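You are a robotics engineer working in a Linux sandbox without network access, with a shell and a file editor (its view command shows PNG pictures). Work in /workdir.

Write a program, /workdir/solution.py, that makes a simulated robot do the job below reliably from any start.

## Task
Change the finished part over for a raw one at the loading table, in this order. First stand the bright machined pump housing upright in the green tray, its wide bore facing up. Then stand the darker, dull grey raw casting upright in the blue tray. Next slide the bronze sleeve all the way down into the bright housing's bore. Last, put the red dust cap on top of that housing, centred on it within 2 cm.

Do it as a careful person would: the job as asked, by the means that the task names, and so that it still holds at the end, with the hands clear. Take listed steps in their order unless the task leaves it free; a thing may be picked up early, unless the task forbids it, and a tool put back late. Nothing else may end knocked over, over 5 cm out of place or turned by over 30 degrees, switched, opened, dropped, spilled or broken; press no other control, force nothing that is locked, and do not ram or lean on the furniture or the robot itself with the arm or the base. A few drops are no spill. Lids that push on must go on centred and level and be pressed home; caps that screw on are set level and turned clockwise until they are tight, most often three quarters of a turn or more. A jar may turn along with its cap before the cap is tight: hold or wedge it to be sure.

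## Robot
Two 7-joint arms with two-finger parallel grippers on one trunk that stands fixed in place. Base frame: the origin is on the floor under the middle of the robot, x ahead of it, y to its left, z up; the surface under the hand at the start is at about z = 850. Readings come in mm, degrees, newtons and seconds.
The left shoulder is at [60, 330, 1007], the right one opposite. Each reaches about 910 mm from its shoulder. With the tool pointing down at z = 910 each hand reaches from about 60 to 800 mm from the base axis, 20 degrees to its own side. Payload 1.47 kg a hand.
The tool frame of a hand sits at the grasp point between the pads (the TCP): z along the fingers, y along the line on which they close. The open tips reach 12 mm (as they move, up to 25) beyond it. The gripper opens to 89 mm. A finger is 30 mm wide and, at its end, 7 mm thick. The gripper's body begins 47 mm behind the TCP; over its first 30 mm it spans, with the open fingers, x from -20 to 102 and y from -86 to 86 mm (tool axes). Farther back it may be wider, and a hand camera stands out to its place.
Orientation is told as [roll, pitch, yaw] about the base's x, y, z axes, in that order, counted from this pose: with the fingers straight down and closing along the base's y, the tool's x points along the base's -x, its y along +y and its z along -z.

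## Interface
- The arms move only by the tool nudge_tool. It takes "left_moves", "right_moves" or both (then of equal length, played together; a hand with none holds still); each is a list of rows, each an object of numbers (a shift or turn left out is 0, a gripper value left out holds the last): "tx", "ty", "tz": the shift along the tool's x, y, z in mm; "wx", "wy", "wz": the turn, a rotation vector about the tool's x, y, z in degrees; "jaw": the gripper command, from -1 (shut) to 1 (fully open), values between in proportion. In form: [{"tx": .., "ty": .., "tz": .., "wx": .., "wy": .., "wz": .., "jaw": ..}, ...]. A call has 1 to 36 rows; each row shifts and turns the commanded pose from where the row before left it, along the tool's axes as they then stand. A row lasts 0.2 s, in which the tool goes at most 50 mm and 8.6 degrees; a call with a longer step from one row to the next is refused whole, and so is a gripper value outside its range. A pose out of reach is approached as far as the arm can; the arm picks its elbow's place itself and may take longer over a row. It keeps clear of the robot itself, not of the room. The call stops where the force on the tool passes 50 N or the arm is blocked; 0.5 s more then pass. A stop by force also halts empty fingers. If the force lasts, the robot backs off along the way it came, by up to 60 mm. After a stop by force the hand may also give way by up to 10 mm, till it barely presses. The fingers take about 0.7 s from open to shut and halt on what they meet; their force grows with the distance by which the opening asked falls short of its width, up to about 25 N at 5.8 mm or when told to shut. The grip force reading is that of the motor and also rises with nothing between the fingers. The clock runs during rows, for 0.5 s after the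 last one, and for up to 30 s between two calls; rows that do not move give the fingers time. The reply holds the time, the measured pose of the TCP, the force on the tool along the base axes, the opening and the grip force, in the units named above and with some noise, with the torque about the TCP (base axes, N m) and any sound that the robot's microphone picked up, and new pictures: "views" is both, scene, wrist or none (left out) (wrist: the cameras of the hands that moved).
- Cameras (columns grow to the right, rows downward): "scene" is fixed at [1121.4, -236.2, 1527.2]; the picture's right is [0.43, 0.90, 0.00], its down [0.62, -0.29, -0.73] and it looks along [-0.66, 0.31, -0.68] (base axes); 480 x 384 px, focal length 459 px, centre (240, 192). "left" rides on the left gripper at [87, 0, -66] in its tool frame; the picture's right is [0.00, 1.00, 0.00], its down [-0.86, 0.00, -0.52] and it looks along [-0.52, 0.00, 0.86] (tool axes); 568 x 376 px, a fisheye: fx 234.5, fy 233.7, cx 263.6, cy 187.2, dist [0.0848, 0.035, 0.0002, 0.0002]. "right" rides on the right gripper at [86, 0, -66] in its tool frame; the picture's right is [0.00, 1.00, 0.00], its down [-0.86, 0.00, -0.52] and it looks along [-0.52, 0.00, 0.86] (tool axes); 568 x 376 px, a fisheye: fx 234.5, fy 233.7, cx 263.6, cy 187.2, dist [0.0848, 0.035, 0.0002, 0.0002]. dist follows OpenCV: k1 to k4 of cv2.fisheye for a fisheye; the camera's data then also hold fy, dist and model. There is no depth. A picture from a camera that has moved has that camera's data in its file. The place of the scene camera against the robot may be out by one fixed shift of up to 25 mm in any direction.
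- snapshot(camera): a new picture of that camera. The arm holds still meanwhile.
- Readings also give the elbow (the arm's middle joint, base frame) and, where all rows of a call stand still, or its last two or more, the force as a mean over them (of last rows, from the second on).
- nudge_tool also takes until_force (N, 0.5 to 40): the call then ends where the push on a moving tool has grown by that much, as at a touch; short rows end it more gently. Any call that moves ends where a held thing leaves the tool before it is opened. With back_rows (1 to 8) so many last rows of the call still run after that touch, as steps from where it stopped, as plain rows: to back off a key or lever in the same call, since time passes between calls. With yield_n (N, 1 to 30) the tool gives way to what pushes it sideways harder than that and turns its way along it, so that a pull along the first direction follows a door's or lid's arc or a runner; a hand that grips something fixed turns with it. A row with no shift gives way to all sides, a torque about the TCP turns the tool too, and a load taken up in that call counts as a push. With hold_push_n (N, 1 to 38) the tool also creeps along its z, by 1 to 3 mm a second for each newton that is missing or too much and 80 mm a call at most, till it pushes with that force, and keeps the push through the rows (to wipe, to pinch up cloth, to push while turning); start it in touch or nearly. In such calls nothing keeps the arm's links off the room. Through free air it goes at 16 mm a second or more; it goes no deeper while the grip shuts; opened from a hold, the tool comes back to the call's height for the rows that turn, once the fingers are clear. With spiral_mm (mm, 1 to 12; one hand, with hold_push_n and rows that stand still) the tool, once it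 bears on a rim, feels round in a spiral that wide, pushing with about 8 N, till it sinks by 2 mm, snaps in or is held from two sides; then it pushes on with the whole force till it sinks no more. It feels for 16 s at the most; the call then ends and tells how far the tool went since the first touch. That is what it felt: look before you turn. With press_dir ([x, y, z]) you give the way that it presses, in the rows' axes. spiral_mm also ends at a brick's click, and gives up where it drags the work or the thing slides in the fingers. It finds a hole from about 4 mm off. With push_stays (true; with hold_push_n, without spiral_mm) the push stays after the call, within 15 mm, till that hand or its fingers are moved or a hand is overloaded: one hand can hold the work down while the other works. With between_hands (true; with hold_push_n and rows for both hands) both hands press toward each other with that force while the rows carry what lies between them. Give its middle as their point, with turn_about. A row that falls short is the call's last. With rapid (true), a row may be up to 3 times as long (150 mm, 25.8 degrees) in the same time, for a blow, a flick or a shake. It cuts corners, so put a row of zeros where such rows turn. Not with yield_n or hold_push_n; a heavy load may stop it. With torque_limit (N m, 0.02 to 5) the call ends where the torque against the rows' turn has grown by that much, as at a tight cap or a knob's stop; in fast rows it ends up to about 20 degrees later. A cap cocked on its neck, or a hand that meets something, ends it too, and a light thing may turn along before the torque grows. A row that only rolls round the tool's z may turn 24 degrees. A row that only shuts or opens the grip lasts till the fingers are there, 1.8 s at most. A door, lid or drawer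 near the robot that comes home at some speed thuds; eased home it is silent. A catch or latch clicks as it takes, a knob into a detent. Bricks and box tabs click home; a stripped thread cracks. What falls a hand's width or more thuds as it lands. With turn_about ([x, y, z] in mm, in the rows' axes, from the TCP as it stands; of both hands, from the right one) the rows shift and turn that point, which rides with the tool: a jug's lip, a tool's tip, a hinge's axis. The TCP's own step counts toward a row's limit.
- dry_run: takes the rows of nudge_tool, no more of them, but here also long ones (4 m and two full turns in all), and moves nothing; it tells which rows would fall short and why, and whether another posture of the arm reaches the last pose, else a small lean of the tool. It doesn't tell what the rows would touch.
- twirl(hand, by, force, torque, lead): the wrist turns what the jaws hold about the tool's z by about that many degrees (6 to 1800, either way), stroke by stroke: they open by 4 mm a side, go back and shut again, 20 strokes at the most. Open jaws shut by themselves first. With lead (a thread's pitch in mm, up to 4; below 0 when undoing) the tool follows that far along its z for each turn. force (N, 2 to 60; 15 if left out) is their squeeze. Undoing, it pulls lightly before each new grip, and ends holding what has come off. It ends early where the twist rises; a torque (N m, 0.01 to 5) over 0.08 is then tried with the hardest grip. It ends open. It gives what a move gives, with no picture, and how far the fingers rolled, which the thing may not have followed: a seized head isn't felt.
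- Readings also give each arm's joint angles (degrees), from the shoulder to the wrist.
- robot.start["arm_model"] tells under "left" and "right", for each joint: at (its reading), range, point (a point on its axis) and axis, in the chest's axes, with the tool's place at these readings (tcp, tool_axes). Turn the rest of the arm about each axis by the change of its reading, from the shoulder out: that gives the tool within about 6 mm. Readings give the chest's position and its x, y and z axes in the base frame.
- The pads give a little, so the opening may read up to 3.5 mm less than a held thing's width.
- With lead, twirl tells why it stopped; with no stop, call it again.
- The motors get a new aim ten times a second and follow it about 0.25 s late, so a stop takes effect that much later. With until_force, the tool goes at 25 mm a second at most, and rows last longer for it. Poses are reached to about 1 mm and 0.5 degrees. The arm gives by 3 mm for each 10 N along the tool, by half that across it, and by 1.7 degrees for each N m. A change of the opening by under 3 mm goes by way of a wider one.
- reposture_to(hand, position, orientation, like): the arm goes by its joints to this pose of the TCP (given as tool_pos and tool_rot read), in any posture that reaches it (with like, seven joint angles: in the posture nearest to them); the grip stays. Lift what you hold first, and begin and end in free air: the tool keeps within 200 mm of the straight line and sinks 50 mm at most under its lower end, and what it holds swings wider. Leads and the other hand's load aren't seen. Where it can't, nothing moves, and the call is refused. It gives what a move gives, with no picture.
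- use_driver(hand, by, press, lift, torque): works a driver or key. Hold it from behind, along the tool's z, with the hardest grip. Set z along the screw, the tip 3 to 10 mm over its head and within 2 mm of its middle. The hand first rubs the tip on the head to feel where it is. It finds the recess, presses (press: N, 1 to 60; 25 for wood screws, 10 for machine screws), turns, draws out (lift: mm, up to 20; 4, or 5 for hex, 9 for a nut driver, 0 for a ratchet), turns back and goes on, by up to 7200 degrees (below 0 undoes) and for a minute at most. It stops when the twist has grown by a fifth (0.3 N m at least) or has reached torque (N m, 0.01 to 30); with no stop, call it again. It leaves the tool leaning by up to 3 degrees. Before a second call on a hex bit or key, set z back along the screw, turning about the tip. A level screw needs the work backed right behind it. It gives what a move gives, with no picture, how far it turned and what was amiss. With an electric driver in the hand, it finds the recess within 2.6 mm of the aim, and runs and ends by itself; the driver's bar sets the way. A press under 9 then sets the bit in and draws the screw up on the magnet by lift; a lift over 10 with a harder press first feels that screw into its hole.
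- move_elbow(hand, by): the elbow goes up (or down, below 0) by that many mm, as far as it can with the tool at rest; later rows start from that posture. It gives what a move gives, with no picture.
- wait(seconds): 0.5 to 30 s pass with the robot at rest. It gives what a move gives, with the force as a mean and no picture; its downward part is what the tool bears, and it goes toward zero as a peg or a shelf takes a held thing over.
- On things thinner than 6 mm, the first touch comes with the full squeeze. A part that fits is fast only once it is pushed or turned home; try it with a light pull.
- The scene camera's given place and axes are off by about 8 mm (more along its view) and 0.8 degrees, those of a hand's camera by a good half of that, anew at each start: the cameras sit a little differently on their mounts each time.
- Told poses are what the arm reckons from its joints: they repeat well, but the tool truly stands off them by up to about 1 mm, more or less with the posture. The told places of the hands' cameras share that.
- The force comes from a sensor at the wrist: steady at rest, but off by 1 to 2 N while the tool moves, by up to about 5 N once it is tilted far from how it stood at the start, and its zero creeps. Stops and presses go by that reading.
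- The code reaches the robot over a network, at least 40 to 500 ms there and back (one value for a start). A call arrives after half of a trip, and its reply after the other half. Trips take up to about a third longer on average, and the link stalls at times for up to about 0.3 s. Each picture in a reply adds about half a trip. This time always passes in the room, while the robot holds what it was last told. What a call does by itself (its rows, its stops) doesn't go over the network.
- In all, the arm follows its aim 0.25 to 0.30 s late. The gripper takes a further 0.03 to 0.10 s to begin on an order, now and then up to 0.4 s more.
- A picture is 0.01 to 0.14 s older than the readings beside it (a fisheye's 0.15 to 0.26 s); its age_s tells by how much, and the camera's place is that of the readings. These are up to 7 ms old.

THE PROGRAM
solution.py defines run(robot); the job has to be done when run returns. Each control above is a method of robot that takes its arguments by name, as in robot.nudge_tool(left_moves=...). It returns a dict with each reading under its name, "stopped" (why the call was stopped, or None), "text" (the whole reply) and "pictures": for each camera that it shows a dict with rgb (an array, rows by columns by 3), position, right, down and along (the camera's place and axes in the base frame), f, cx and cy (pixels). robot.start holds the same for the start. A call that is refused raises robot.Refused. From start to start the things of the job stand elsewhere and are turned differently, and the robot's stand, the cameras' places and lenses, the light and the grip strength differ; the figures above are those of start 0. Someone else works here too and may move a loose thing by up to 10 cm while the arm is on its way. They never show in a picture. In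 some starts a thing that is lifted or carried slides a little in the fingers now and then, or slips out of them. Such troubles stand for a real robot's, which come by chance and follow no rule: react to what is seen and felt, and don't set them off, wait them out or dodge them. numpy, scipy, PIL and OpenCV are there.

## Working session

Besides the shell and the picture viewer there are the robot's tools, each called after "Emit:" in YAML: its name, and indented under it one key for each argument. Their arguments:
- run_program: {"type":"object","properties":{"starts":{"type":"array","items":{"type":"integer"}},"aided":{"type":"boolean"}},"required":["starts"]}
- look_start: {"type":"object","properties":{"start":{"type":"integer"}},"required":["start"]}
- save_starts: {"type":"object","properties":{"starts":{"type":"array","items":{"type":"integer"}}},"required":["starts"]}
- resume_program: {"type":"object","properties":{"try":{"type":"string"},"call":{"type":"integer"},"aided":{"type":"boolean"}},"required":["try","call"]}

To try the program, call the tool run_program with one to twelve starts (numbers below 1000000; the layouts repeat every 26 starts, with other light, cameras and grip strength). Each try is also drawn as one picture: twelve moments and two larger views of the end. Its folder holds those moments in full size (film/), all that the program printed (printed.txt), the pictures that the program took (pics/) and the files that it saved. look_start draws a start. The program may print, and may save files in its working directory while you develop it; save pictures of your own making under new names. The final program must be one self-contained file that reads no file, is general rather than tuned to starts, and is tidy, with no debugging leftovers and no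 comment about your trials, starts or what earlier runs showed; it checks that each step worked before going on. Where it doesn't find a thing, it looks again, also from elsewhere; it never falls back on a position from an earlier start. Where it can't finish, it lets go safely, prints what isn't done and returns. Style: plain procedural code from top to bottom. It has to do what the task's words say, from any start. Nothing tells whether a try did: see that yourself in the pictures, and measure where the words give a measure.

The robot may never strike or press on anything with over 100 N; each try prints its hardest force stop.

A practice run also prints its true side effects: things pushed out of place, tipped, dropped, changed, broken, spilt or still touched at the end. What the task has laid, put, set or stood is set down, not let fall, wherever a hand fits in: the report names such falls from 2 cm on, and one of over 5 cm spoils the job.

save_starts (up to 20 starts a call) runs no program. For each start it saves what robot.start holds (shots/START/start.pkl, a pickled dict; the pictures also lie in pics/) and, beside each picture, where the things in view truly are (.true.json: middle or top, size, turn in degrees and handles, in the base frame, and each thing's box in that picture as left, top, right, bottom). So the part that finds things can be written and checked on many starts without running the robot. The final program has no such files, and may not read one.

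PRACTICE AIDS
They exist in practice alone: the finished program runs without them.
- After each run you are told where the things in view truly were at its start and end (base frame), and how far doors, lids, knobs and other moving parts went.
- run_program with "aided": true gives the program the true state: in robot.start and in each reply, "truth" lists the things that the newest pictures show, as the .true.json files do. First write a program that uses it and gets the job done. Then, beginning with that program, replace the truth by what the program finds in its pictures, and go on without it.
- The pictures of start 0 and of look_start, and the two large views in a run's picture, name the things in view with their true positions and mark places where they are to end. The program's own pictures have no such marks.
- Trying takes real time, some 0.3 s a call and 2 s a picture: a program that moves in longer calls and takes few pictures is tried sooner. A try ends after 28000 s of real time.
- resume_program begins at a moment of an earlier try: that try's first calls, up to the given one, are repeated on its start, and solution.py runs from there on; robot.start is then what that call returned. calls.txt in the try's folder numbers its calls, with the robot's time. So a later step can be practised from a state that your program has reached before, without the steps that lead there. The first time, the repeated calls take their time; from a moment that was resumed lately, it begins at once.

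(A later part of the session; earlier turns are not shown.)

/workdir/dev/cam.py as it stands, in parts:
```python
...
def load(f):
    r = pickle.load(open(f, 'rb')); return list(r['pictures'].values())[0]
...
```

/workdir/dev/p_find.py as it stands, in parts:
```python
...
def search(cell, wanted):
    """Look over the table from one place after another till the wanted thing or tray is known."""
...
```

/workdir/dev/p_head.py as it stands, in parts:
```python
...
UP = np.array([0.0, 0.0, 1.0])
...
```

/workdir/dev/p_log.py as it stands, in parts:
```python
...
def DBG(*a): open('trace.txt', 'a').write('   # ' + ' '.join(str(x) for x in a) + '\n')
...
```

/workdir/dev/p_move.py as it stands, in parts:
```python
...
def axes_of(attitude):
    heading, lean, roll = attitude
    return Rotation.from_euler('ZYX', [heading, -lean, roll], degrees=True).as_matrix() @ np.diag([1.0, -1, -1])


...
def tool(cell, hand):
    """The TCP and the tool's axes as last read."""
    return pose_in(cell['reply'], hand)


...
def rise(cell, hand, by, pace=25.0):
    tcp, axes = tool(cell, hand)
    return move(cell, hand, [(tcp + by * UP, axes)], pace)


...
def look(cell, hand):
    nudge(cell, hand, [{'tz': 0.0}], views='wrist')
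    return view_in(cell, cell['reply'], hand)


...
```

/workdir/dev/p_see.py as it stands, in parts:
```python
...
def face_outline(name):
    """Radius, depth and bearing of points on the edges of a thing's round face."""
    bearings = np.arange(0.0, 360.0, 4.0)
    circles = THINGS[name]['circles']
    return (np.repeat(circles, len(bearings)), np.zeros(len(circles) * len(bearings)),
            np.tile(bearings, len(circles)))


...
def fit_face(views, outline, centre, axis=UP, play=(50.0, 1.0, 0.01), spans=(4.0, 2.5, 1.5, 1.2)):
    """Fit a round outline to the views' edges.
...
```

View /workdir/runs/041_start118/film.png

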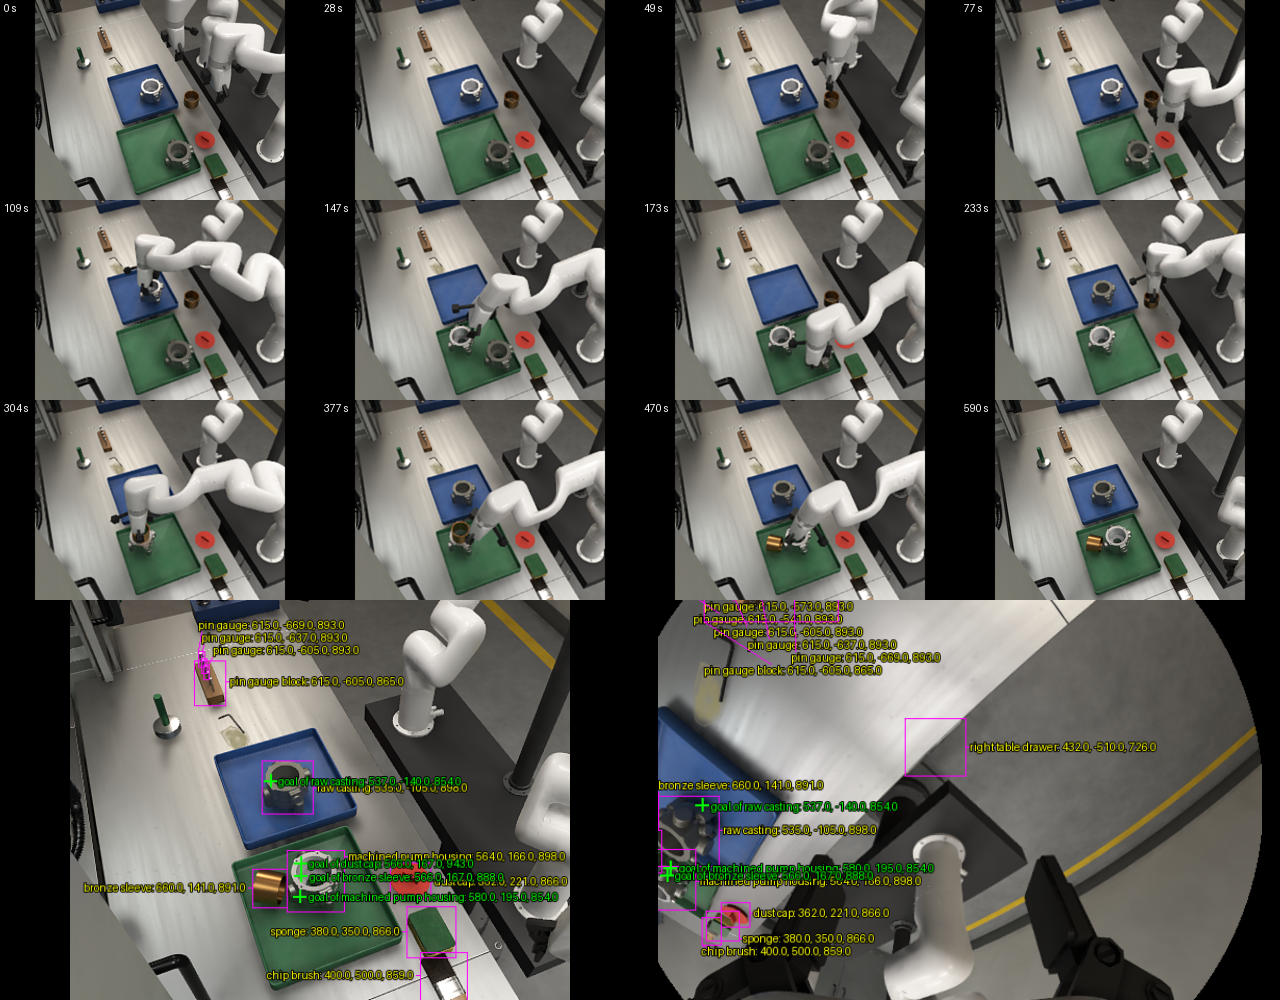

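```bash
cd /workdir; grep -n "plan sleeve" runs/041_start118/trace.txt | head; awk '/# plan sleeve/{f=1} f' runs/041_start118/trace.txt | cut -c1-230 | head -110
```

```text
129:   # plan sleeve left cost 0 [327.6   2.  893.3] [-20.  -0.   0.] [629.8 143.6 996. ] [-20.  -0.   0.]
236:   # plan sleeve left cost 0 [627.5 144.2 982.5] [-20.    3.4   0.3] [629.1 143.3 996. ] [-20.  -0.   0.]
   # plan sleeve left cost 0 [327.6   2.  893.3] [-20.  -0.   0.] [629.8 143.6 996. ] [-20.  -0.   0.]
79 t233 travel<pick_up<bring_to_housing<fi l [327.7   1.6 928.4] [-20.1   0.1   0. ] F[0.0, 0.0, 0.0] M[0.0, 0.0, 0.0] op88.9/0 el1304 J[ 27  -7  23 130   3  56  28] 
80 t234 look<pick_up<bring_to_housing<fit_ l [327.8   1.8 928.8] [-20.1   0.1   0. ] F[0.3, 0.0, -0.1] M[-0.01, 0.04, 0.01] op88.9/0 el1304 J[ 27  -7  23 130   3  56  28] 
   # hover sleeve [-0.5 -0.2 -1.4] 0.84
81 t236 pick_up<bring_to_housing<fit_sleev l [327.    2.2 892.7] [-20.1   0.1   0. ] F[0.4, 0.0, -0.1] M[0.01, 0.06, 0.0] op88.9/0 el1302 J[ 27  -4  23 134   2  50  29] 
82 t238 set_jaw<pick_up<bring_to_housing<f l [327.1   2.5 892.5] [-20.    0.1   0. ] F[0.0, 1.1, 1.0] M[0.16, -0.01, 0.07] op73.8/20 el1302 J[ 27  -4  23 134   2  50  29] 
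83 t240 rise<pick_up<bring_to_housing<fit_ l [327.3   2.5 907.1] [-20.    0.1   0. ] F[0.2, 0.1, -5.4] M[-0.02, 0.04, 0.01] op73.8/21 el1303 J[ 27  -5  23 132   2  52  29] 
84 t241 look<still_held<pick_up<bring_to_h l [327.2   2.4 907.1] [-20.1   0.1   0. ] F[0.2, 0.0, -5.4] M[0.0, 0.03, 0.0] op73.8/20 el1303 J[ 27  -5  23 132   2  52  29] 
      TRUE bronze sleeve ([327.0, 2.0, 892.0], 25.0, 0)
   # held sleeve [7.9 5.3 3.4 1.3 0.5 0.1 0.2] moved [-0.8  0.  -1.4] tilt [ 0.3 -0.4] at [326.6   2.4 917. ]
   # path sleeve {'housing': 70, 'casting': 236, 'cap': 117} minx 327
85 t257 carry<bring_to_housing<fit_sleeve l [ 563.5  169.2 1006. ] [-19.6  -0.1   0. ] F[0.1, 0.1, -5.5] M[-0.02, 0.01, 0.01] op73.8/21 el1286 J[13 10  5 98 -1 72 -1] 
86 t258 look<still_held<carry<bring_to_hou l [ 563.1  168.9 1005.8] [-19.6  -0.1   0. ] F[0.0, -0.1, -5.4] M[0.01, 0.0, 0.01] op73.8/21 el1286 J[13 10  5 98 -1 72 -1] 
      TRUE bronze sleeve ([563.0, 168.0, 990.0], 26.0, 0)
   # held sleeve [7.1 4.3 3.3 1.5 0.5 0.1 0.2] moved [-0.7  0.  -1.4] tilt [ 0.3 -0.4] at [ 562.6  168.9 1015.7]
   # notice housing score 0.66 share 0.82 [629.1 143.3 940.9] [37.1 47.4]
87 t260 lower<measure_on_face<start_in_bor l [ 633.6  141.8 1005.7] [-20.2   0.2  -0. ] F[0.1, -0.2, -5.1] M[0.03, 0.02, 0.01] op73.8/21 el1247 J[14 26  5 76 -2 78 -1] 
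88 t263 lower<measure_on_face<start_in_bor l [631.8 142.7 984.7] [-20.1  -0.3   0. ] F[0.0, -0.2, -5.4] M[0.03, 0.01, 0.0] op73.8/21 el1247 J[14 26  5 79 -2 75 -1] stopped in row 10 (left hand): the force on the tool changed by as
89 t264 bear_down<measure_on_face<start_in l [632.1 142.7 984.7] [-20.1  -0.2   0. ] F[-0.5, 0.2, 0.5] M[-0.01, 0.06, 0.03] op73.8/21 el1247 J[14 26  5 79 -2 75 -1] 
      TRUE bronze sleeve ([633.0, 142.0, 969.0], 25.0, 0)
   # on face H [629.1 143.6 942. ] [47.3] 0.96 S [ 0.9  0.2 42.7] [36.8] 1.00 expected [ 0.2  0.  42.7]
90 t267 rise<dip_into_bore<start_in_bore<f l [632.8 142.3 991.3] [-20.2  -0.3  -0. ] F[0.0, 0.2, -5.5] M[-0.02, 0.01, 0.01] op73.8/21 el1246 J[14 26  5 78 -2 76 -1] 
91 t268 dip_into_bore<start_in_bore<fit_sl l [626.8 139.6 993.9] [-19.7  -0.2  10. ] F[-0.2, -0.2, -5.6] M[0.03, -0.02, 0.0] op73.8/21 el1250 J[ 20  25   4  79 -12  76   6] 
92 t270 dip_into_bore<start_in_bore<fit_sl l [627.  139.6 993.8] [-19.7  -0.2  10. ] F[0.0, -0.2, -5.3] M[0.03, 0.0, 0.0] op73.8/21 el1250 J[ 20  25   4  79 -12  76   6] 
93 t272 dip_into_bore<start_in_bore<fit_sl l [626.5 140.  985.8] [-20.1   0.2   9.9] F[-0.2, -0.3, -5.2] M[0.04, -0.01, 0.0] op73.8/21 el1251 J[ 20  25   4  81 -12  74   6] 
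   # dip [-0.1 -2.9  1.7]
94 t274 bear_down<dip_into_bore<start_in_b l [626.1 137.7 982.8] [-20.2   0.3  10.1] F[3.2, -0.3, -2.6] M[0.03, -0.05, -0.02] op73.8/21 el1251 J[ 20  25   4  82 -12  74   6] 
   # wall [ 0.4 -0.7 -1.3] F [ 3.  -1.   2.7]
95 t278 bear_down<dip_into_bore<start_in_b l [627.3 143.9 982.6] [-20.1   0.2   0.1] F[-2.5, -0.9, -0.9] M[0.18, -0.11, -0.02] op73.8/21 el1251 J[14 25  5 82 -2 74  0] 
96 t279 bear_down<dip_into_bore<start_in_b l [627.3 144.  982.6] [-20.1   0.2   0. ] F[-1.6, -2.1, -0.6] M[0.12, -0.06, -0.02] op73.8/21 el1251 J[14 25  5 82 -2 74  0] 
   # straight [-0.7  0.4 -2.1] F [-0.9  2.3  4.7]
97 t281 bear_down<slide_down<fit_sleeve l [627.3 144.1 982.6] [-20.    0.3  -0.1] F[-2.6, -1.5, 3.2] M[0.07, 0.05, -0.03] op73.8/21 el1251 J[14 25  5 82 -2 73 -1] 
   # slid [0. 0. 0.] [-0.8 -0.2 -2.1] F [-2.6 -1.5  3.2]
98 t283 bear_down<slide_down<fit_sleeve l [627.8 143.9 982.6] [-20.   -1.3  -0.1] F[-4.2, 0.2, 2.5] M[0.03, 0.01, -0.02] op73.8/22 el1246 J[14 26  5 79 -2 76  0] 
   # slid [ 0.5  1.4 -0. ] [-1.4  0.  -2.1] F [-4.2  0.2  2.5]
99 t286 bear_down<slide_down<fit_sleeve l [627.  144.2 982.5] [-20.   2.  -0.] F[0.1, -1.4, 3.3] M[0.04, -0.01, -0.01] op73.8/21 el1256 J[14 23  5 85 -2 70 -1] 
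   # slid [-1.  -2.8  0. ] [ 0.1 -0.4 -2.1] F [ 0.1 -1.4  3.3]
100 t288 bear_down<slide_down<fit_sleeve l [627.4 144.  982.4] [-20.    0.3  -0. ] F[-1.4, -0.6, 2.9] M[0.0, -0.04, -0.03] op73.8/21 el1252 J[14 25  5 82 -2 73  0] 
   # slid [ 0.5  1.4 -0. ] [-0.7 -0.2 -2.3] F [-1.4 -0.6  2.9]
101 t290 bear_down<slide_down<fit_sleeve l [627.3 143.8 982.4] [-20.    0.5   0.5] F[-0.8, -0.6, 3.1] M[-0.29, 0.12, -0.01] op73.8/21 el1252 J[14 24  5 82 -3 73  0] 
   # slid [ 1.4 -0.5  0. ] [-0.5 -0.1 -2.3] F [-0.8 -0.6  3.1]
102 t293 bear_down<slide_down<fit_sleeve l [627.9 145.  982.3] [-20.1   0.3  -1.5] F[-1.2, -1.5, 2.8] M[0.19, 0.03, -0.02] op73.8/21 el1251 J[13 25  6 82 -1 73 -2] 
   # slid [-2.8  1.  -0. ] [-0.6 -0.2 -2.4] F [-1.2 -1.5  2.8]
103 t295 bear_down<slide_down<fit_sleeve l [627.8 144.8 982.2] [-20.1   0.5  -1. ] F[-0.9, -0.5, 3.1] M[-0.31, 0.12, -0.04] op73.8/22 el1252 J[13 25  6 82 -1 73 -1] 
   # slid [ 1.4 -0.5  0. ] [-0.4 -0.1 -2.5] F [-0.9 -0.5  3.1]
104 t297 bear_down<slide_down<fit_sleeve l [628.2 144.5 982.2] [-20.1  -1.2  -0.4] F[-3.7, 0.7, 3.9] M[-0.2, 0.17, -0.02] op73.8/21 el1247 J[14 26  5 79 -2 76 -1] 
   # slid [ 0.5  1.4 -0. ] [-1.   0.4 -2.5] F [-3.7  0.7  3.9]
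105 t300 bear_down<slide_down<fit_sleeve l [627.3 144.5 982.1] [-20.1   1.9  -0.3] F[1.3, -1.0, 3.1] M[-0.05, -0.01, -0.01] op73.8/21 el1256 J[14 23  6 85 -2 70 -1] 
   # slid [-1.  -2.8  0. ] [ 0.3 -0.3 -2.5] F [ 1.3 -1.   3.1]
106 t302 bear_down<slide_down<fit_sleeve l [627.8 144.4 982.1] [-20.1   0.2  -0.4] F[-0.7, -0.4, 2.6] M[-0.01, 0.01, -0.01] op73.8/21 el1251 J[14 25  5 82 -2 73 -1] 
   # slid [ 0.5  1.4 -0. ] [-0.5 -0.  -2.6] F [-0.7 -0.4  2.6]
107 t304 bear_down<slide_down<fit_sleeve l [627.5 143.8 981.5] [-20.    0.4   0.8] F[0.1, 2.0, 3.7] M[-0.35, 0.12, -0.02] op73.8/21 el1252 J[14 25  5 82 -3 73  0] 
   # slid [ 1.4 -0.5  0. ] [-0.3  0.1 -3.2] F [0.1 2.  3.7]
108 t307 bear_down<slide_down<fit_sleeve l [627.9 144.7 981. ] [-20.1   0.4  -1.1] F[-0.5, -0.9, 2.8] M[0.27, -0.1, 0.0] op73.8/20 el1252 J[13 25  6 82 -1 73 -1] 
   # slid [-2.8  1.  -0. ] [-0.4 -0.3 -3.7] F [-0.5 -0.9  2.8]
109 t309 bear_down<slide_down<fit_sleeve l [627.8 144.4 980.7] [-20.1   0.3  -0.4] F[0.1, 0.3, 2.4] M[-0.19, 0.08, -0.01] op73.8/21 el1251 J[14 25  6 82 -2 73 -1] 
   # slid [ 1.4 -0.5  0. ] [-0.4 -0.1 -4. ] F [0.1 0.3 2.4]
110 t310 slide_down<fit_sleeve l [627.8 144.4 980.7] [-20.1   0.1  -0.4] F[1.4, -0.4, -2.8] M[-0.14, 0.04, 0.01] op73.8/21 el1251 J[14 25  5 82 -2 73 -1] 
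111 t311 set_jaw<let_go<slide_down<fit_slee l [627.8 144.4 980.6] [-20.1   0.1  -0.4] F[0.2, -0.1, -0.4] M[0.02, 0.04, 0.0] op88.9/0 el1251 J[14 25  5 82 -2 73 -1] 
112 t313 rise<let_go<slide_down<fit_sleeve l [ 627.6  144.5 1033.7] [-20.1   0.1  -0.4] F[0.0, 0.1, -0.3] M[-0.01, 0.0, 0.0] op88.9/0 el1251 J[14 25  6 73 -2 82 -1] 
113 t315 travel<look_at<on_housing<press_ho l [ 586.5  157.1 1034.3] [-17.9  25.    0.1] F[-0.4, -0.1, -0.5] M[0.01, -0.08, 0.02] op88.9/0 el1302 J[ 13  -3   6 118   0  40   0] 
114 t316 look<look_at<on_housing<press_home l [ 586.5  157.  1034.4] [-17.9  25.    0.1] F[-0.3, -0.3, -0.3] M[0.03, -0.05, 0.02] op88.9/0 el1302 J[ 13  -3   6 118   0  40   0] 
      TRUE machined pump housing ([627.0, 142.0, 898.0], -91.0, 0)
      TRUE bronze sleeve ([628.0, 144.0, 967.0], 25.0, 4)
   # on housing sleeve (array([-1.8,  1.4, 49.9]), array([-0.2,  0.1]), 0.8222222222222222)
115 t321 travel<press_home<fit_sleeve l [ 627.1  144.  1033.8] [-18.4   0.2   0.1] F[0.1, -0.1, -0.2] M[0.01, 0.02, 0.0] op59.5/0 el1251 J[14 25  6 73 -3 82  1] 
116 t323 press_home<fit_sleeve l [ 627.4  143.8 1015.9] [-18.4   0.3   0.1] F[0.0, 0.2, 1.6] M[-0.05, 0.02, 0.0] op59.5/0 el1252 J[14 24  6 77 -2 79  1] stopped in row 8 (left hand): the force on the tool changed by as much as was
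   # pressed home 53.1
117 t324 rise<press_home<fit_sleeve l [ 627.3  144.  1035.3] [-18.4   0.3   0.1] F[0.0, 0.1, 0.0] M[-0.02, 0.01, 0.0] op59.5/0 el1251 J[14 25  6 73 -3 82  1] 
118 t326 travel<look_at<on_housing<press_ho l [ 586.7  158.3 1033.8] [-17.8  24.8  -0.3] F[-0.2, 0.1, -0.2] M[-0.01, -0.04, 0.01] op88.9/0 el1302 J[ 12  -3   6 118   1  40   0] 
119 t327 look<look_at<on_housing<press_home l [ 586.9  158.  1033.8] [-17.8  24.7  -0.3] F[-0.2, 0.1, -0.3] M[-0.01, -0.05, 0.01] op88.9/0 el1302 J[ 12  -3   6 118   1  40   0] 
   # on housing sleeve (array([-1.8,  1.2, 49.7]), array([-0.4, -0.1]), 0.8333333333333334)
120 t334 travel<press_home<fit_sleeve l [ 627.   144.4 1034. ] [72.   0.1  0. ] F[0.2, 0.1, -0.4] M[-0.01, 0.03, 0.0] op59.5/0 el1251 J[17 25  2 73 -1 82 91] 
121 t337 press_home<fit_sleeve l [ 628.4  143.8 1016.1] [71.9  0.1 -0.9] F[-0.6, 0.2, 1.7] M[-0.02, 0.0, -0.01] op59.8/0 el1253 J[17 24  2 77 -1 78 91] stopped in row 9 (left hand): the force on the tool changed by as much as was 
   # pressed home 53.3
122 t338 rise<press_home<fit_sleeve l [ 627.7  144.2 1035.8] [71.9  0.1 -0. ] F[-0.1, -0.1, 0.0] M[0.02, 0.0, -0.01] op59.5/0 el1250 J[17 25  2 72 -1 83 90] 
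123 t342 travel<look_at<on_housing<press_ho l [ 586.7  157.1 1033.2] [-18.2  24.9   0. ] F[0.1, -0.2, -0.3] M[0.03, -0.01, 0.02] op88.9/0 el1302 J[ 12  -3   6 118   0  40   0] 
124 t343 look<look_at<on_housing<press_home l [ 586.8  157.2 1033.4] [-18.1  24.8   0. ] F[0.0, -0.1, -0.2] M[0.02, -0.01, 0.01] op88.9/0 el1302 J[ 12  -3   6 118   0  40   0] 
   # on housing sleeve (array([-1.6,  1.2, 49.6]), array([-0.3,  0.1]), 0.8611111111111112)
125 t349 travel<press_home<fit_sleeve l [ 627.2  144.  1033.4] [26.8  0.4 -0.1] F[0.2, -0.1, -0.1] M[0.03, 0.03, 0.0] op59.5/0 el1252 J[15 25  5 74 -2 82 46] 
126 t352 press_home<fit_sleeve l [ 628.1  143.  1015.8] [26.6  0.6 -0.9] F[-0.3, -0.3, 1.9] M[-0.01, -0.03, -0.02] op59.8/0 el1254 J[15 24  5 78 -2 77 46] stopped in row 9 (left hand): the force on the tool changed by as much as w
   # pressed home 53.0
127 t353 rise<press_home<fit_sleeve l [ 627.7  143.9 1035.2] [27.1 -0.  -0.1] F[0.0, -0.3, -0.2] M[0.06, 0.0, 0.0] op59.5/0 el1250 J[15 25  5 73 -2 82 46] 
128 t356 travel<look_at<on_housing<press_ho l [ 587.4  158.  1033. ] [-18.4  24.9   0.2] F[-0.1, -0.2, -0.3] M[0.04, -0.03, 0.03] op88.9/0 el1302 J[ 12  -3   6 118   0  40   0] 
129 t356 look<look_at<on_housing<press_home l [ 587.5  157.6 1033. ] [-18.3  24.9   0.1] F[-0.2, -0.2, -0.2] M[0.03, -0.03, 0.02] op88.9/0 el1302 J[ 12  -3   6 118   0  40   0] 
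      TRUE bronze sleeve ([628.0, 144.0, 967.0], 25.0, 3)
   # on housing sleeve (array([-1.6,  1.3, 49.7]), array([-0.3, -0.1]), 0.8333333333333334)
130 t363 travel<press_home<fit_sleeve l [ 626.9  144.3 1033.6] [-63.   -0.1  -0.1] F[0.0, 0.0, -0.3] M[0.0, 0.0, 0.0] op59.5/0 el1250 J[ 12  25   8  73  -3  82 -43] 
131 t365 press_home<fit_sleeve l [ 629.2  145.9 1015.2] [-63.3   0.9   1.2] F[-0.6, -0.1, 1.7] M[0.0, -0.04, 0.01] op59.5/0 el1255 J[ 12  24   8  78  -4  77 -43] stopped in row 9 (left hand): the force on the tool changed by as mu
   # pressed home 52.4
132 t366 rise<press_home<fit_sleeve l [ 629.   145.9 1034.1] [-63.3   0.8   1. ] F[0.2, -0.1, -0.2] M[0.01, 0.02, 0.0] op59.1/0 el1254 J[ 12  24   8  75  -4  80 -43] 
133 t369 travel<look_at<locate<fit_sleeve l [ 585.   158.2 1067.1] [-18.2  24.9   0. ] F[0.0, -0.1, -0.4] M[0.01, -0.02, 0.01] op88.9/0 el1303 J[ 11  -4   7 114   1  45  -1] 
134 t370 look<look_at<locate<fit_sleeve l [ 585.1  158.4 1066.7] [-18.2  24.8   0. ] F[-0.4, 0.0, -0.4] M[0.0, -0.07, 0.01] op88.9/0 el1303 J[ 11  -4   7 114   1  45  -1] 
   # notice sleeve score 0.41 share 0.14 [632.4 159.9 908.3] [32.7 37. ]
135 t377 travel<look_at<locate_fallen<locat l [ 582.4  217.8 1055.5] [122.  -19.9   0. ] F[0.2, 0.0, -0.1] M[0.0, 0.02, -0.01] op88.9/0 el1299 J[  7   1  -1 106  18  62 121] 
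136 t378 look<look_at<locate_fallen<locate< l [ 582.4  217.5 1055.6] [121.8 -19.9   0. ] F[0.1, 0.0, -0.2] M[-0.01, 0.0, 0.0] op88.9/0 el1299 J[  7   1  -1 106  18  62 121] 
137 t380 travel<look_at<locate_fallen<locat l [ 660.7  223.5 1056. ] [ 67.  -19.9  -0.3] F[0.3, -0.1, 0.2] M[0.01, 0.05, -0.02] op88.9/0 el1211 J[ 1 37  3 52 17 98 72] 
138 t381 look<look_at<locate_fallen<locate< l [ 660.7  223.8 1055.6] [ 67.1 -19.9  -0.2] F[0.5, 0.3, 0.1] M[-0.04, 0.06, -0.02] op88.9/0 el1211 J[ 1 37  3 52 17 98 72] 
139 t384 travel<look_at<locate_fallen<locat l [ 657.8  151.3 1076.8] [11.9 -0.2 -0. ] F[0.2, 0.0, -0.5] M[0.0, 0.03, 0.0] op88.9/0 el1212 J[14 36  6 48 -3 96 30] 
140 t385 look<look_at<locate_fallen<locate< l [ 657.9  151.4 1077.3] [11.9 -0.1  0. ] F[0.2, 0.1, -0.4] M[-0.01, 0.03, 0.0] op88.9/0 el1212 J[14 36  6 48 -3 96 30] 
141 t388 travel<look_at<locate_fallen<locat l [ 648.4  120.9 1076.3] [-48.1  -0.1  -0. ] F[0.2, 0.0, -0.5] M[0.0, 0.04, 0.0] op88.9/0 el1211 J[ 12  37  15  48  -9  96 -25] 
142 t389 look<look_at<locate_fallen<locate< l [ 648.5  121.  1076.3] [-48.   -0.1  -0. ] F[0.2, 0.1, -0.3] M[0.0, 0.04, 0.0] op88.9/0 el1211 J[ 12  37  15  48  -9  96 -25] 
143 t392 travel<look_at<locate_fallen<locat l [ 607.7   61.5 1055.9] [-103.1  -19.7    0. ] F[-0.1, -0.5, -0.7] M[0.12, -0.01, 0.0] op88.9/0 el1207 J[ 25  38  17  51 -28 101 -67] 
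144 t393 look<look_at<locate_fallen<locate< l [ 607.7   61.7 1055.9] [-103.   -19.6    0. ] F[0.1, -0.4, -0.5] M[0.1, 0.02, 0.01] op88.9/0 el1207 J[ 25  38  17  51 -28 101 -67] 
145 t396 travel<look_at<locate_fallen<locat l [ 548.1  112.6 1055.8] [-158.5  -20.1   -0.4] F[-0.2, -0.1, -0.7] M[0.05, -0.07, 0.0] op88.9/0 el1299 J[   8    1   23  106  -18   62 -121] 
146 t396 look<look_at<locate_fallen<locate< l [ 548.5  112.6 1055.9] [-158.4  -20.1   -0.4] F[-0.4, -0.3, -0.6] M[0.07, -0.07, 0.01] op88.9/0 el1299 J[   8    1   23  106  -18   62 -121] 
   # fallen sleeve [626.9 144.4 993.1] 3.4443675163887586 0.63 [32.2 36.5] 6
   # plan sleeve left cost 0 [627.5 144.2 982.5] [-20.    3.4   0.3] [629.1 143.3 996. ] [-20.  -0.   0.]
147 t424 travel<pick_up<bring_to_housing<fi l [ 625.1  143.8 1017.8] [-20.2   3.5   0.3] F[0.1, -0.2, -0.2] M[0.04, 0.01, 0.0] op88.9/0 el1262 J[12 21  8 82 -3 73  0] 
148 t425 look<pick_up<bring_to_housing<fit_ l [ 625.1  143.8 1017.8] [-20.3   3.5   0.3] F[0.0, -0.1, -0.5] M[0.02, 0.0, 0.0] op88.9/0 el1262 J[12 21  8 82 -3 73  0] 
```

```bash
cd /workdir; cat > dev/ins.py <<'EOF'
import glob,re,sys
import numpy as np
for d in sorted(glob.glob('/workdir/runs/*/trace.txt')):
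    n=int(d.split('/')[-2][:3])
    if n<int(sys.argv[1]): continue
    L=open(d).read().split('\n')
    out=[];grip=None
    for l in L:
        l=l.strip()
        m=re.search(r'op7[34]\.\d/(\d+)',l)
        if m: grip=m.group(1)
        if l.startswith('# wall'):
            v=re.findall(r'-?\d+\.?\d*',l); out.append('W(%s;%s F%s,%s)'%(v[0],v[2],v[3],v[4]))
        if l.startswith('# straight'):
            v=re.findall(r'-?\d+\.?\d*',l); out.append('S(%s;%s F%s,%s)'%(v[0],v[2],v[3],v[4]))
        if l.startswith('# slid'):
            v=re.findall(r'-?\d+\.?\d*',l); out.append(('r' if abs(float(v[0]))+abs(float(v[1]))>0 else '')+v[5])
        if l.startswith('# pressed'): out.append('P'+l.split()[-1])
    if out: print(d.split('/')[-2],'g',grip,' '.join(out))
EOF
python dev/ins.py 28
```

```text
028_start10 g 22 0. r0.2 r0.1 r0.2 r0.7 r0.7 r0.1 r0.1 r0. r-0.1 r0.3 r0.1 r-0.4 W(-0.;-1.3 F-0.6,-0.7) S(0.4;-9.9 F0.4,0.5) -24.6 P2.1
028_start16 g 28 -0.1 r-0.2 r-0.3 r-0.2 r0.3 r0.2 r-0.2 r-0.2 r-0.4 r-0.3 r0.2 r0.2 r-0.4
028_start3 g 28 -0.2 r0. r-0.4 r-0.2 r0.9 r0.1 r-0.3 r-0.4 r-0.4 r-0.4 r0.6 r0.1 r-0.4 P54.3 P54.4 P54.2 P54.2 W(-0.2;-1. F-0.4,-2.5) S(0.4;-9.2 F0.3,-0.1) -25.5 P1.9
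028_start9 g 26 -0.1 r-0.1 r0.1 r0. r0. r0.4 r-0.5 r-0.5 r-0.3 r-0.4 r0. r0.7 r-0.4
029_start13 g 28 0. r-0.1 r0. r-0.2 r0.5 r0.3 r-0.1 r-0.1 r-0.2 r-0.2 r0.6 r0. r-0.3 P54.5 P53.8 P74.7
029_start16 g 28 -0.1 r-0.1 r-0.2 r0. r0.7 r0.5 r0. r-0. r-0.2 r-0.2 r0.7 r0.7 r-0.2 P52.5 P52.3 W(-0.2;-1.3 F0.2,-2.3) S(-0.1;-6.9 F-0.3,-0.4) -8.7 r-10.2 r-17.7 -22. P0.4
029_start17 g 28 0. r-0.1 r0.1 r-0.1 r0.3 r0.6 r-0.2 r-0.2 r-0.2 r-0.3 r0.4 r0.3 r-0.1 P53.8 P53.8 P53.6 P53.4 W(-0.2;-1.3 F1.2,-2.2) S(-0.3;-4.4 F0.2,0.2) -17.1 -25. P1.4
029_start9 g 26 -0. r-0. r-0.1 r-0.1 r0.4 r0.2 r-0.3 r-0.2 r-0.4 r-0.3 r-0.1 r-0.1 r-1. P54.5 P54.4 P52.7 P54.6 P73.3 W(-0.5;-1.6 F-1.6,-2.) S(-0.3;-4.3 F-0.2,2.6) -8.3 -9.7 r-19.1 -23. P2.2
031_start13 g 28 0. r-0.1 r-0.1 r-0.2 r0.1 r0.4 r0.1 r0. r0. r-0.2 r0.2 r0.6 r0. P54.0 P53.9 P53.7 P54.0 W(0.3;-1.3 F2.6,-0.8) S(-0.4;-16.3 F2.,1.6) -25.9 P1.7
031_start16 g 28 -0.1 r-0.1 r-0.1 r-0.2 r0.6 r0.4 r0. r-0.1 r-0.1 r0. r0.6 r0.6 r-0.4 P52.6 P52.4 P52.2 W(0.3;-1.5 F-0.6,-2.3) S(-0.;-5.6 F0.1,-0.4) -5.7 r-10.3 -12. r-12.2 r-21.3 -21.4 r-27. P0.5
031_start22 g 23 -0.1 r-0. r0. r0. r0.4 r0.2 r-0.3 r-0.3 r-0.4 r-0.4 r0.4 r0.3 r-0.2 W(0.;-1.2 F2.7,-0.1) S(-0.2;-8.7 F1.,2.4) -24.6 P2.5
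031_start9 g 26 0. r0.1 r-0.1 r0.1 r0.5 r0.8 r0. r-0.2 r-0. r-0.1 r0.6 r0.6 r-0.2 P54.6 P54.0 P54.4 W(0.;-1. F-0.1,-0.5) S(0.2;-0.4 F0.1,0.) W(0.1;-1.1 F-0.2,-2.5) S(0.1;-4.7 F-0.3,-0.1) -5.1 r-13.7 -19.8 -25.3 P2.1
036_start139 g 28 W(0.;-1.5 F-0.9,-1.4) S(0.3;-5.5 F0.4,0.4) -21.2 -25. P2.6
036_start140 g 24 W(0.3;-1. F2.5,-2.) S(0.1;-14.5 F-0.6,0.3) -26. P2.0
036_start142 g 20 W(0.5;-1.1 F1.2,-1.8) S(0.1;-6. F1.,-0.6) -20.6 -25.7 P2.2
038_start126 g 28 W(-0.1;-1.6 F-0.2,-2.7) S(-0.6;-3.9 F0.5,-0.6) -16.5 -24.9 P2.8
038_start132 g 28 W(-0.8;-1.5 F-0.5,-2.6) S(0.3;-16.6 F-0.4,0.) -37.7 P2.0
038_start139 g 28 W(-0.6;-1.2 F-0.7,-0.3) S(0.3;-0.1 F0.9,2.5) W(-0.1;-1.2 F-0.7,-1.) S(-0.2;-4.4 F0.1,-0.2) -8. -15.2 -25.7 -32.9 P1.9
038_start140 g 23 W(0.;-1.3 F-1.1,-1.2) S(0.5;-6.7 F0.3,2.6) -25. P2.4
038_start142 g 20 W(0.1;-1.3 F2.3,-1.9) S(-1.;-2.1 F-3.3,1.2) -2.2 r-8.5 -19.9 -26.2 P2.6
040_start1 g 25 W(0.2;-0.8 F-1.3,-2.5) S(0.5;-13.4 F-0.3,-0.7) -26.1 P2.2
040_start20 g 28 W(-0.3;-1.4 F-0.5,-0.7) S(-0.6;-2.4 F0.1,-0.2) -2.5 r-6.6 -20.7 -27.8 P-0.1
041_start118 g 21 W(0.4;-1.3 F3.,-1.) S(-0.7;-2.1 F-0.9,2.3) -2.1 r-2.1 r-2.1 r-2.3 r-2.3 r-2.4 r-2.5 r-2.5 r-2.5 r-2.6 r-3.2 r-3.7 r-4. P53.1 P53.3 P53.0 P52.4
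041_start119 g 28 W(0.2;4.9 F0.2,-2.5) S(0.1;-1.3 F1.9,-2.7) W(-0.1;-1.7 F2.3,-1.4) S(-0.4;-14.1 F1.7,-1.4) -34.4 -40.3 P1.8
041_start126 g 28 W(0.1;2.6 F3.,-1.) S(-0.9;1.7 F0.1,-0.1) W(-0.9;-1.6 F-2.8,-0.9) S(-0.3;-3.8 F-0.1,0.3) -6.1 r-10.5 -10.6 r-10.7 r-13.8 -14.9 r-26.7 P2.9
041_start132 g 28 W(-0.2;-1. F0.5,-2.6) S(-0.9;-2.5 F-2.9,-0.6) -19.2 -25.5 P2.0
041_start139 g 29 W(0.3;-0.6 F2.3,-1.6) S(-0.9;-2.5 F-0.,-0.2) -3.1 r-15.7 -26.1 P2.4
041_start14 g 28 W(-0.1;-1. F1.5,-2.) S(0.1;-9.8 F-0.5,0.1) -21.9 P1.8
041_start142 g 20 W(-0.2;-1. F2.7,-0.8) S(-0.3;-4.9 F0.1,0.3) -16.3 -25.1 P2.3
041_start19 g 24 W(-0.4;-1.2 F1.7,-0.5) S(-0.4;0.2 F2.9,-0.6) W(-0.6;-0.7 F-1.1,-2.5) S(-0.2;-14.7 F0.4,-0.1) -29.8 P1.4
041_start21 g 20 W(0.8;-1.4 F1.1,-2.8) S(0.;-6.6 F0.4,0.1) -7. r-7.5 r-23.5 -33.6 P1.9
041_start22 g 23 W(0.;3.9 F2.2,-1.5) S(-0.3;2.1 F0.1,-2.5) W(0.3;-1.3 F0.1,-2.3) S(0.4;-13.7 F2.4,0.2) -25.9 P2.7
041_start4 g 27 W(0.5;-1.3 F3.2,-1.6) S(-0.1;-0.3 F-0.9,0.6) W(-0.8;-1. F-2.6,-1.5) S(-0.3;-6. F-0.4,-0.7) -25.8 P2.3
041_start7 g 25 W(-0.2;4.4 F1.1,0.3) S(-1.1;-3.9 F-0.3,-1.) -20. -25.4 P1.7
```

```bash
cd /workdir/dev; cat p_find.py; cat p_log.py; cat x_mid.py; cat build.sh final.sh
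```

```text
# ---------------------------------------------------------------- finding things

def nearer_hand(point):
    return min(SHOULDER, key=lambda hand: flat(point - SHOULDER[hand]))


def beyond_tray(tray, points):
    """How far points lie outside a tray's outer wall; below 0 they are inside it."""
    over = np.abs((points - tray['middle']) @ tray['axes'])[..., :2] - TRAY_HALF
    return np.linalg.norm(np.maximum(over, 0), axis=-1) + np.minimum(over.max(-1), 0)


def standing_at(cell, name, point):
    """Where the face of a thing is that stands at this point, on the table or in a tray."""
    in_tray = any(beyond_tray(tray, point) < 0 for tray in cell['trays'].values())
    return at_height(point, (TRAY_FLOOR if in_tray else TABLE) + THINGS[name]['rim'])


def along_sight(view, point, level):
    """The point at this level that the view shows in the same place."""
    ray = point - view['position']
    return view['position'] + ray * (level - view['position'][2]) / ray[2]


def bore_share(name, face):
    """The share of a fitted outline that lies on edges, or 0 where its bore is not this part's."""
    return face['share'] * (abs(np.divide(*face['radii']) - np.divide(*THINGS[name]['circles'])) < 0.016)


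def shows_thing(view, name, face):
    """Tells whether a fitted face is this thing's.

    The housing is told from the casting by its bore, which machining has made wider, or by the
    sleeve in it.
    """
    if name not in TWIN:
        return face['share'] > 0.45
    mouth = circle_points(face['centre'], upright_frame(face['axis']), 34.8, 0.0, np.arange(0.0, 360.0, 10.0))
    if colour_of('sleeve', sample(view['image'], project(view, mouth))).mean() > 0.4:
        return name == 'housing' and face['share'] > 0.45
    twin = fit_face([view], face_outline(TWIN[name]), face['centre'], face['axis'])
    return bore_share(name, face) > max(0.45, bore_share(TWIN[name], twin))


def notice(cell, view, name, near, half, least=0.5):
    """Note where a thing stands upright within half of a point; tells whether the view shows it.

    From afar the two edges of the sleeve's rim blur into one; there its ring and colour have to do.
    """
    for score, centre in best_rings(view, name, standing_at(cell, name, near), half, 2.0 if half > 40 else 1.0):
        if score < least:
            break
        face = best_face(view, name, along_sight(view, centre, standing_at(cell, name, centre)[2]))
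        centre = standing_at(cell, name, face['centre'])
        DBG('notice', name, 'score %.2f share %.2f' % (score, face['share']), face['centre'], face['radii'])
        blurred = name == 'sleeve' and score > 0.6 and np.linalg.norm(centre - view['position']) > 330
        if abs(face['centre'][2] - centre[2]) < 12 and (blurred or shows_thing(view, name, face)):
            cell['things'][name] = dict(centre=centre, axis=UP, turn=turn_of(view, name, face))
            return True
    return False


def search(cell, wanted):
    """Look over the table from one place after another till the wanted thing or tray is known."""
    for target, swing in LOOKOUTS:
        if wanted in cell['things'] or wanted in cell['trays']:
            return True
        target = at_height(target, TABLE)
        view = look_at(cell, nearer_hand(target), target, 420.0, swing, leans=(20, 30, 10, 40))
        if view is None:
            continue
        for colour in ('blue', 'green'):
            tray = None if colour in cell['trays'] else rough_tray(view, colour)
            if tray:
                cell['trays'][colour] = tray
        for name in THINGS:
            if name not in cell['things']:
                notice(cell, view, name, at_height(WORK_MIDDLE, TABLE), WORK_HALF, 0.7 if name == 'cap' else 0.55)
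    return wanted in cell['things'] or wanted in cell['trays']


def calibrate(cell, hand):
    """Work out how a hand's camera sits on its mount, from five views of the sleeve or the cap."""
    for _ in range(3):
        names = [name for name in ('sleeve', 'cap') if search(cell, name)]
        if not names:
            return
        name = min(names, key=lambda name: flat(cell['things'][name]['centre'] - SHOULDER[hand]))
        target = cell['things'][name]['centre']
        views, centres = [], []
        for distance, swing, aside in ((190, 100, 30), (190, 0, -30), (190, -100, 0), (300, -60, 110), (300, 40, -110)):
            view = look_at(cell, hand, target, distance, swing, (0, 10, 20, 30), aside)
            if view is None:
                continue
            score, centre = max((best_rings(view, name, target + z * UP, 32, 1.0)[0] for z in range(-24, 25, 6)),
                                key=lambda found: found[0])
            if score < 0.4:
                break
            views.append(view)
            centres.append(best_face(view, name, centre, play=(50, 8, 1.0))['centre'])
        if len(views) >= 4:
            mount, miss = fit_mount(views, name, centres, target[2])
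            DBG('mount', hand, name, mount, '%.2f' % miss)
            if miss < 0.8:
                cell['mount'][hand] = mount
                return
        del cell['things'][name]
    print('The %s camera is used as it is told.' % hand)


def stands_level(view, name, thing):
    """Tells whether a close view shows a thing's face at the height and tilt that it has when it stands."""
    face = fit_face([view], face_outline(name), thing['centre'], play=(50, 8, 0.01 if name == 'cap' else 5))
    DBG('level', name, face['centre'] - thing['centre'], np.degrees(face['axis'][:2]))
    return abs(face['centre'][2] - thing['centre'][2]) < 5 and flat(face['axis']) < (0.07 if name in TWIN else 0.2)


def locate_fallen(cell, name):
    """Find a thing near its last place that leans, lies or stands on something, from views all round."""
    near = at_height(cell['things'][name]['centre'], TABLE + 60)
    views = [look_at(cell, nearer_hand(near), near, 260.0, swing, (-20, -10, 0, 15, 30))
             for swing in (140, 85, 30, -30, -85, -140)]
    views = [view for view in views if view]
    for face in tilted_faces(views, name, near)[:12]:
        shown = facing(views, face['centre'], face['axis'])
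        DBG('fallen', name, face['centre'], np.degrees(np.arccos(face['axis'][2])), '%.2f' % face['share'], face['radii'], len(shown))
        if shown and shows_thing(shown[0], name, face):
            cell['things'][name] = dict(centre=face['centre'], axis=face['axis'], turn=turn_of(shown[0], name, face))
            return True
    return False


def locate(cell, name):
    """Measure a thing from close above, and search for it where it has gone; tells whether it can be taken."""
    for swing in (0.0, 0.0, 50.0, -50.0):
        if not search(cell, name):
            break
        before = cell['things'][name]
        view = look_at(cell, nearer_hand(before['centre']), before['centre'], 170.0, swing)
        if view and notice(cell, view, name, before['centre'], 130.0, 0.4):
            if flat(cell['things'][name]['centre'] - before['centre']) > 40:
                continue
            if stands_level(view, name, cell['things'][name]):
                return True
        cell['things'][name] = before
        if locate_fallen(cell, name):
            lies = cell['things'][name]['axis'][2] < 0.5
            if lies:
                print('The %s lies on its side.' % name)
            return not lies
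        del cell['things'][name]
    print('The %s is not to be found.' % name)
    return False


def locate_tray(cell, colour):
    """Measure a tray from above, and look again at what stands in it."""
    for swing in (0.0, 0.0, 40.0, -40.0):
        if not search(cell, colour):
            break
        aim = at_height(cell['trays'][colour]['middle'], TRAY_RIM)
        hand = nearer_hand(aim)
        view = look_at(cell, hand, aim - 40 * unit(outward(hand, aim)), 300.0, swing, (25, 32, 40, 48))
        tray = view and fit_tray(view, colour, aim)
        DBG('tray', colour, tray and (tray['middle'], round(bearing(tray['axes'][:, 0]), 1)))
        if not tray:
            del cell['trays'][colour]
            continue
        cell['trays'][colour] = tray
        if flat(tray['middle'] - aim) < 50:
            for name in TWIN:
                notice(cell, view, name, tray['middle'], 130.0, 0.6)
            return True
    print('The %s tray is not to be found.' % colour)
    return False


import pickle as _pk, time as _tm
np.set_printoptions(suppress=True, legacy='1.25', precision=1, linewidth=200)
def DBG(*a): open('trace.txt', 'a').write('   # ' + ' '.join(str(x) for x in a) + '\n')
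def DBGIMG(n, image, mask): cv2.imwrite(n + '%d.png' % _tm.time(), np.hstack([np.clip(image, 0, 255)[:, :, ::-1], np.repeat(mask[..., None], 3, 2) * 255]).astype(np.uint8))
class _Spy:
    def __init__(self, robot): self._r = robot; self.start = robot.start; self.Refused = robot.Refused; self.n = 0
    def __getattr__(self, name):
        def call(**kw):
            r = getattr(self._r, name)(**kw); self.n += 1
            import sys
            f = sys._getframe(1); st = []
            while f and f.f_code.co_name != 'run': st.append(f.f_code.co_name); f = f.f_back
            tag = '<'.join(s for s in st if s not in ('nudge', '<lambda>', '<genexpr>', 'move', 'go_over', 'stand_in_tray', 'transfer', 'bring_over_housing'))[:34]
            h = 'left' if 'left_moves' in kw or kw.get('hand') == 'left' else 'right'
            if 'clock' in r:
                p, R = pose_in(r, h)
                open('trace.txt', 'a').write('%d t%.0f %s %s %s %s F%s M%s op%.1f/%.0f el%.0f J%s %s\n' % (self.n, r['clock'], tag, h[0], p, attitude_of(R), r[h + '_contact_force'], r[h + '_moment'], r[h + '_opening'], r[h + '_finger_force'], r[h + '_elbow'][2], np.round(r[h + '_joint angles']).astype(int), ' '.join(l for l in r['text'].split('\n') if ': ' not in l[:26] and 'allow a turn' not in l or 'sound' in l or 'stopped' in l)))
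            if r.get('pictures'):
                _pk.dump(dict(r, tag=tag), open('v%03d.pkl' % self.n, 'wb'))
                for t in r.get('truth', []):
                    if t['name'] in ('machined pump housing', 'raw casting', 'bronze sleeve', 'dust cap', 'green parts tray', 'blue parts tray'):
                        key = t['name']; val = (t.get('centre') or t['top'], t.get('yaw'), t.get('tilt'))
                        if _SEEN.get(key) != val: _SEEN[key] = val; open('trace.txt', 'a').write('      TRUE %s %s\n' % (t['name'], val))
            return r
        return call
_SEEN = {}
_run = run
_calibrate = calibrate
def calibrate(cell, hand):
    _calibrate(cell, hand); _pk.dump(cell['mount'], open('mount.pkl', 'wb'))
def run(robot):
    _run(_Spy(robot))

_sit = stand_in_tray
_ONCE = []
def stand_in_tray(cell, name, colour):
    if not _ONCE:
        _ONCE.append(1)
        locate_tray(cell, 'green'); locate(cell, 'casting')
        plan = best_plan(cell, 'casting', [(0.0, standing_at(cell, 'casting', cell['trays']['green']['middle']))])
        if plan: transfer(cell, plan)
        print('casting set in the middle:', plan is not None)
    return _sit(cell, name, colour)
#!/bin/bash
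cd /workdir/dev
cat p_head.py p_see.py p_move.py p_find.py p_plan.py p_task.py ${1:-} p_log.py > ../solution.py
python -m py_compile ../solution.py
#!/bin/bash
cd /workdir/dev
cat p_head.py p_see.py p_move.py p_find.py p_plan.py p_task.py | grep -v -E '^\s*DBG(IMG)?\(' > ../solution.py
python -m py_compile ../solution.py && wc -l ../solution.py
```

```bash
cd /workdir/dev; cat > x_jam.py <<'EOF'

def run(robot):
    cell = dict(robot=robot, reply=robot.start, mount=_pk.load(open('/workdir/runs/041_start118/mount.pkl', 'rb')) if False else MOUNT, things={}, trays={})
    cell['things']['housing'] = dict(centre=np.array([629.1, 143.3, 942.0]), axis=UP, turn=0.0)
    held = dict(hand='left', name='sleeve', centre=np.array([0.2, 0, -11.3]), axis=np.array([0, 0, -1.0]), end_axes=axes_of([-20, 0, 0]), end_axis=UP)
    held['gripped'] = held['centre']
    foot, bore = np.array([0.9, 0.2, 42.7]), np.array([629.1, 143.6, 942.0])
    EXPERIMENT(cell, held, foot, bore)

def seen(cell, held):
    view = look(cell, 'left')
    tcp, axes = tool(cell, 'left')
    face = fit_face([view], face_outline('sleeve'), tcp + axes @ held['centre'], axes @ held['axis'], (3, 3, 4))
    DBG('seen', face['centre'], np.degrees(face['axis'][:2]), '%.2f' % face['share'], 'in tool', axes.T @ (face['centre'] - tcp), np.degrees(axes.T @ face['axis'])[:2])
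    return face

def EXPERIMENT(cell, held, foot, bore):
    seen(cell, held)
    for k in range(4):
        rise(cell, 'left', 3.0, pace=1.5)
        seen(cell, held)
EOF
python - <<'EOF'
import pickle
m=pickle.load(open('/workdir/runs/041_start118/mount.pkl','rb'))
s=open('/workdir/dev/x_jam.py').read()
s="\nMOUNT = {k: np.array(v) for k, v in %r.items()}\n"%({k:[float(x) for x in v] for k,v in m.items()})+s.replace("_pk.load(open('/workdir/runs/041_start118/mount.pkl', 'rb')) if False else ","")
open('/workdir/dev/x_jam.py','w').write(s)
EOF
./build.sh x_jam.py; sed -n 94,99p /workdir/runs/041_start118/calls.txt | cut -c1-200
```

```text
94 274.2 s nudge_tool
95 277.5 s nudge_tool
96 278.8 s nudge_tool
97 281.1 s nudge_tool
98 283.4 s nudge_tool
99 285.8 s nudge_tool
```

Emit:
resume_program:
  try: "041_start118"
  call: 96
  aided: true

```text
start 118: the program ran to its end; ended at 293 s after 9 calls; force stops 0; side effects: sleeve is still touched; picture: runs/042_start118/film.png
truly, at the start (base frame, mm): machined pump housing middle [494.0, -101.0, 898.0], turned -90.0 degrees; green parts tray top [580.0, 195.0, 854.0], turned -90.0 degrees; raw casting middle [507.0, 264.0, 898.0], turned -90.0 degrees; bronze sleeve middle [327.0, 2.0, 877.0], turned 25.0 degrees; dust cap middle [362.0, 221.0, 866.0], turned 119.0 degrees; parts tray middle [537.0, -140.0, 867.0], turned -90.0 degrees; sponge middle [380.0, 350.0, 866.0]; parts tray middle [580.0, 195.0, 867.0], turned -90.0 degrees; chip brush middle [400.0, 500.0, 859.0], turned -90.0 degrees; left table drawer middle [432.0, 140.0, 726.0], slid to 0.0 (shut 0.0, open 320.0)
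truly, at the end (base frame, mm): machined pump housing middle [626.0, 142.0, 898.0], turned -91.0 degrees; green parts tray top [580.0, 195.0, 854.0], turned -90.0 degrees; raw casting middle [535.0, -105.0, 898.0], turned -91.0 degrees; blue parts tray top [537.0, -140.0, 854.0], turned -90.0 degrees; bronze sleeve middle [628.0, 144.0, 977.0], turned 25.0 degrees; No 1 housing's bore top [629.0, 143.0, 888.0], turned -97.0 degrees; dust cap middle [362.0, 221.0, 866.0], turned 119.0 degrees; parts tray middle [580.0, 195.0, 867.0], turned -90.0 degrees; parts tray middle [537.0, -140.0, 867.0], turned -90.0 degrees; left table drawer middle [432.0, 140.0, 726.0], slid to 0.0 (shut 0.0, open 320.0); sponge middle [380.0, 350.0, 866.0]; pin gauge middle [615.0, -573.0, 893.0], turned -90.0 degrees; pin gauge middle [615.0, -541.0, 893.0], turned -90.0 degrees; pin gauge middle [615.0, -605.0, 893.0], turned -90.0 degrees; pin gauge middle [615.0, -637.0, 893.0], turned -90.0 degrees; pin gauge middle [615.0, -669.0, 893.0], turned -90.0 degrees
truly, parts that move: left table drawer slides from 0 (shut) to 320 (open) mm: 0 at the start, 0 to 0 on the way, 0 at the end; right table drawer slides from 0 (shut) to 320 (open) mm: 0 at the start, 0 to 0 on the way, 0 at the end
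```

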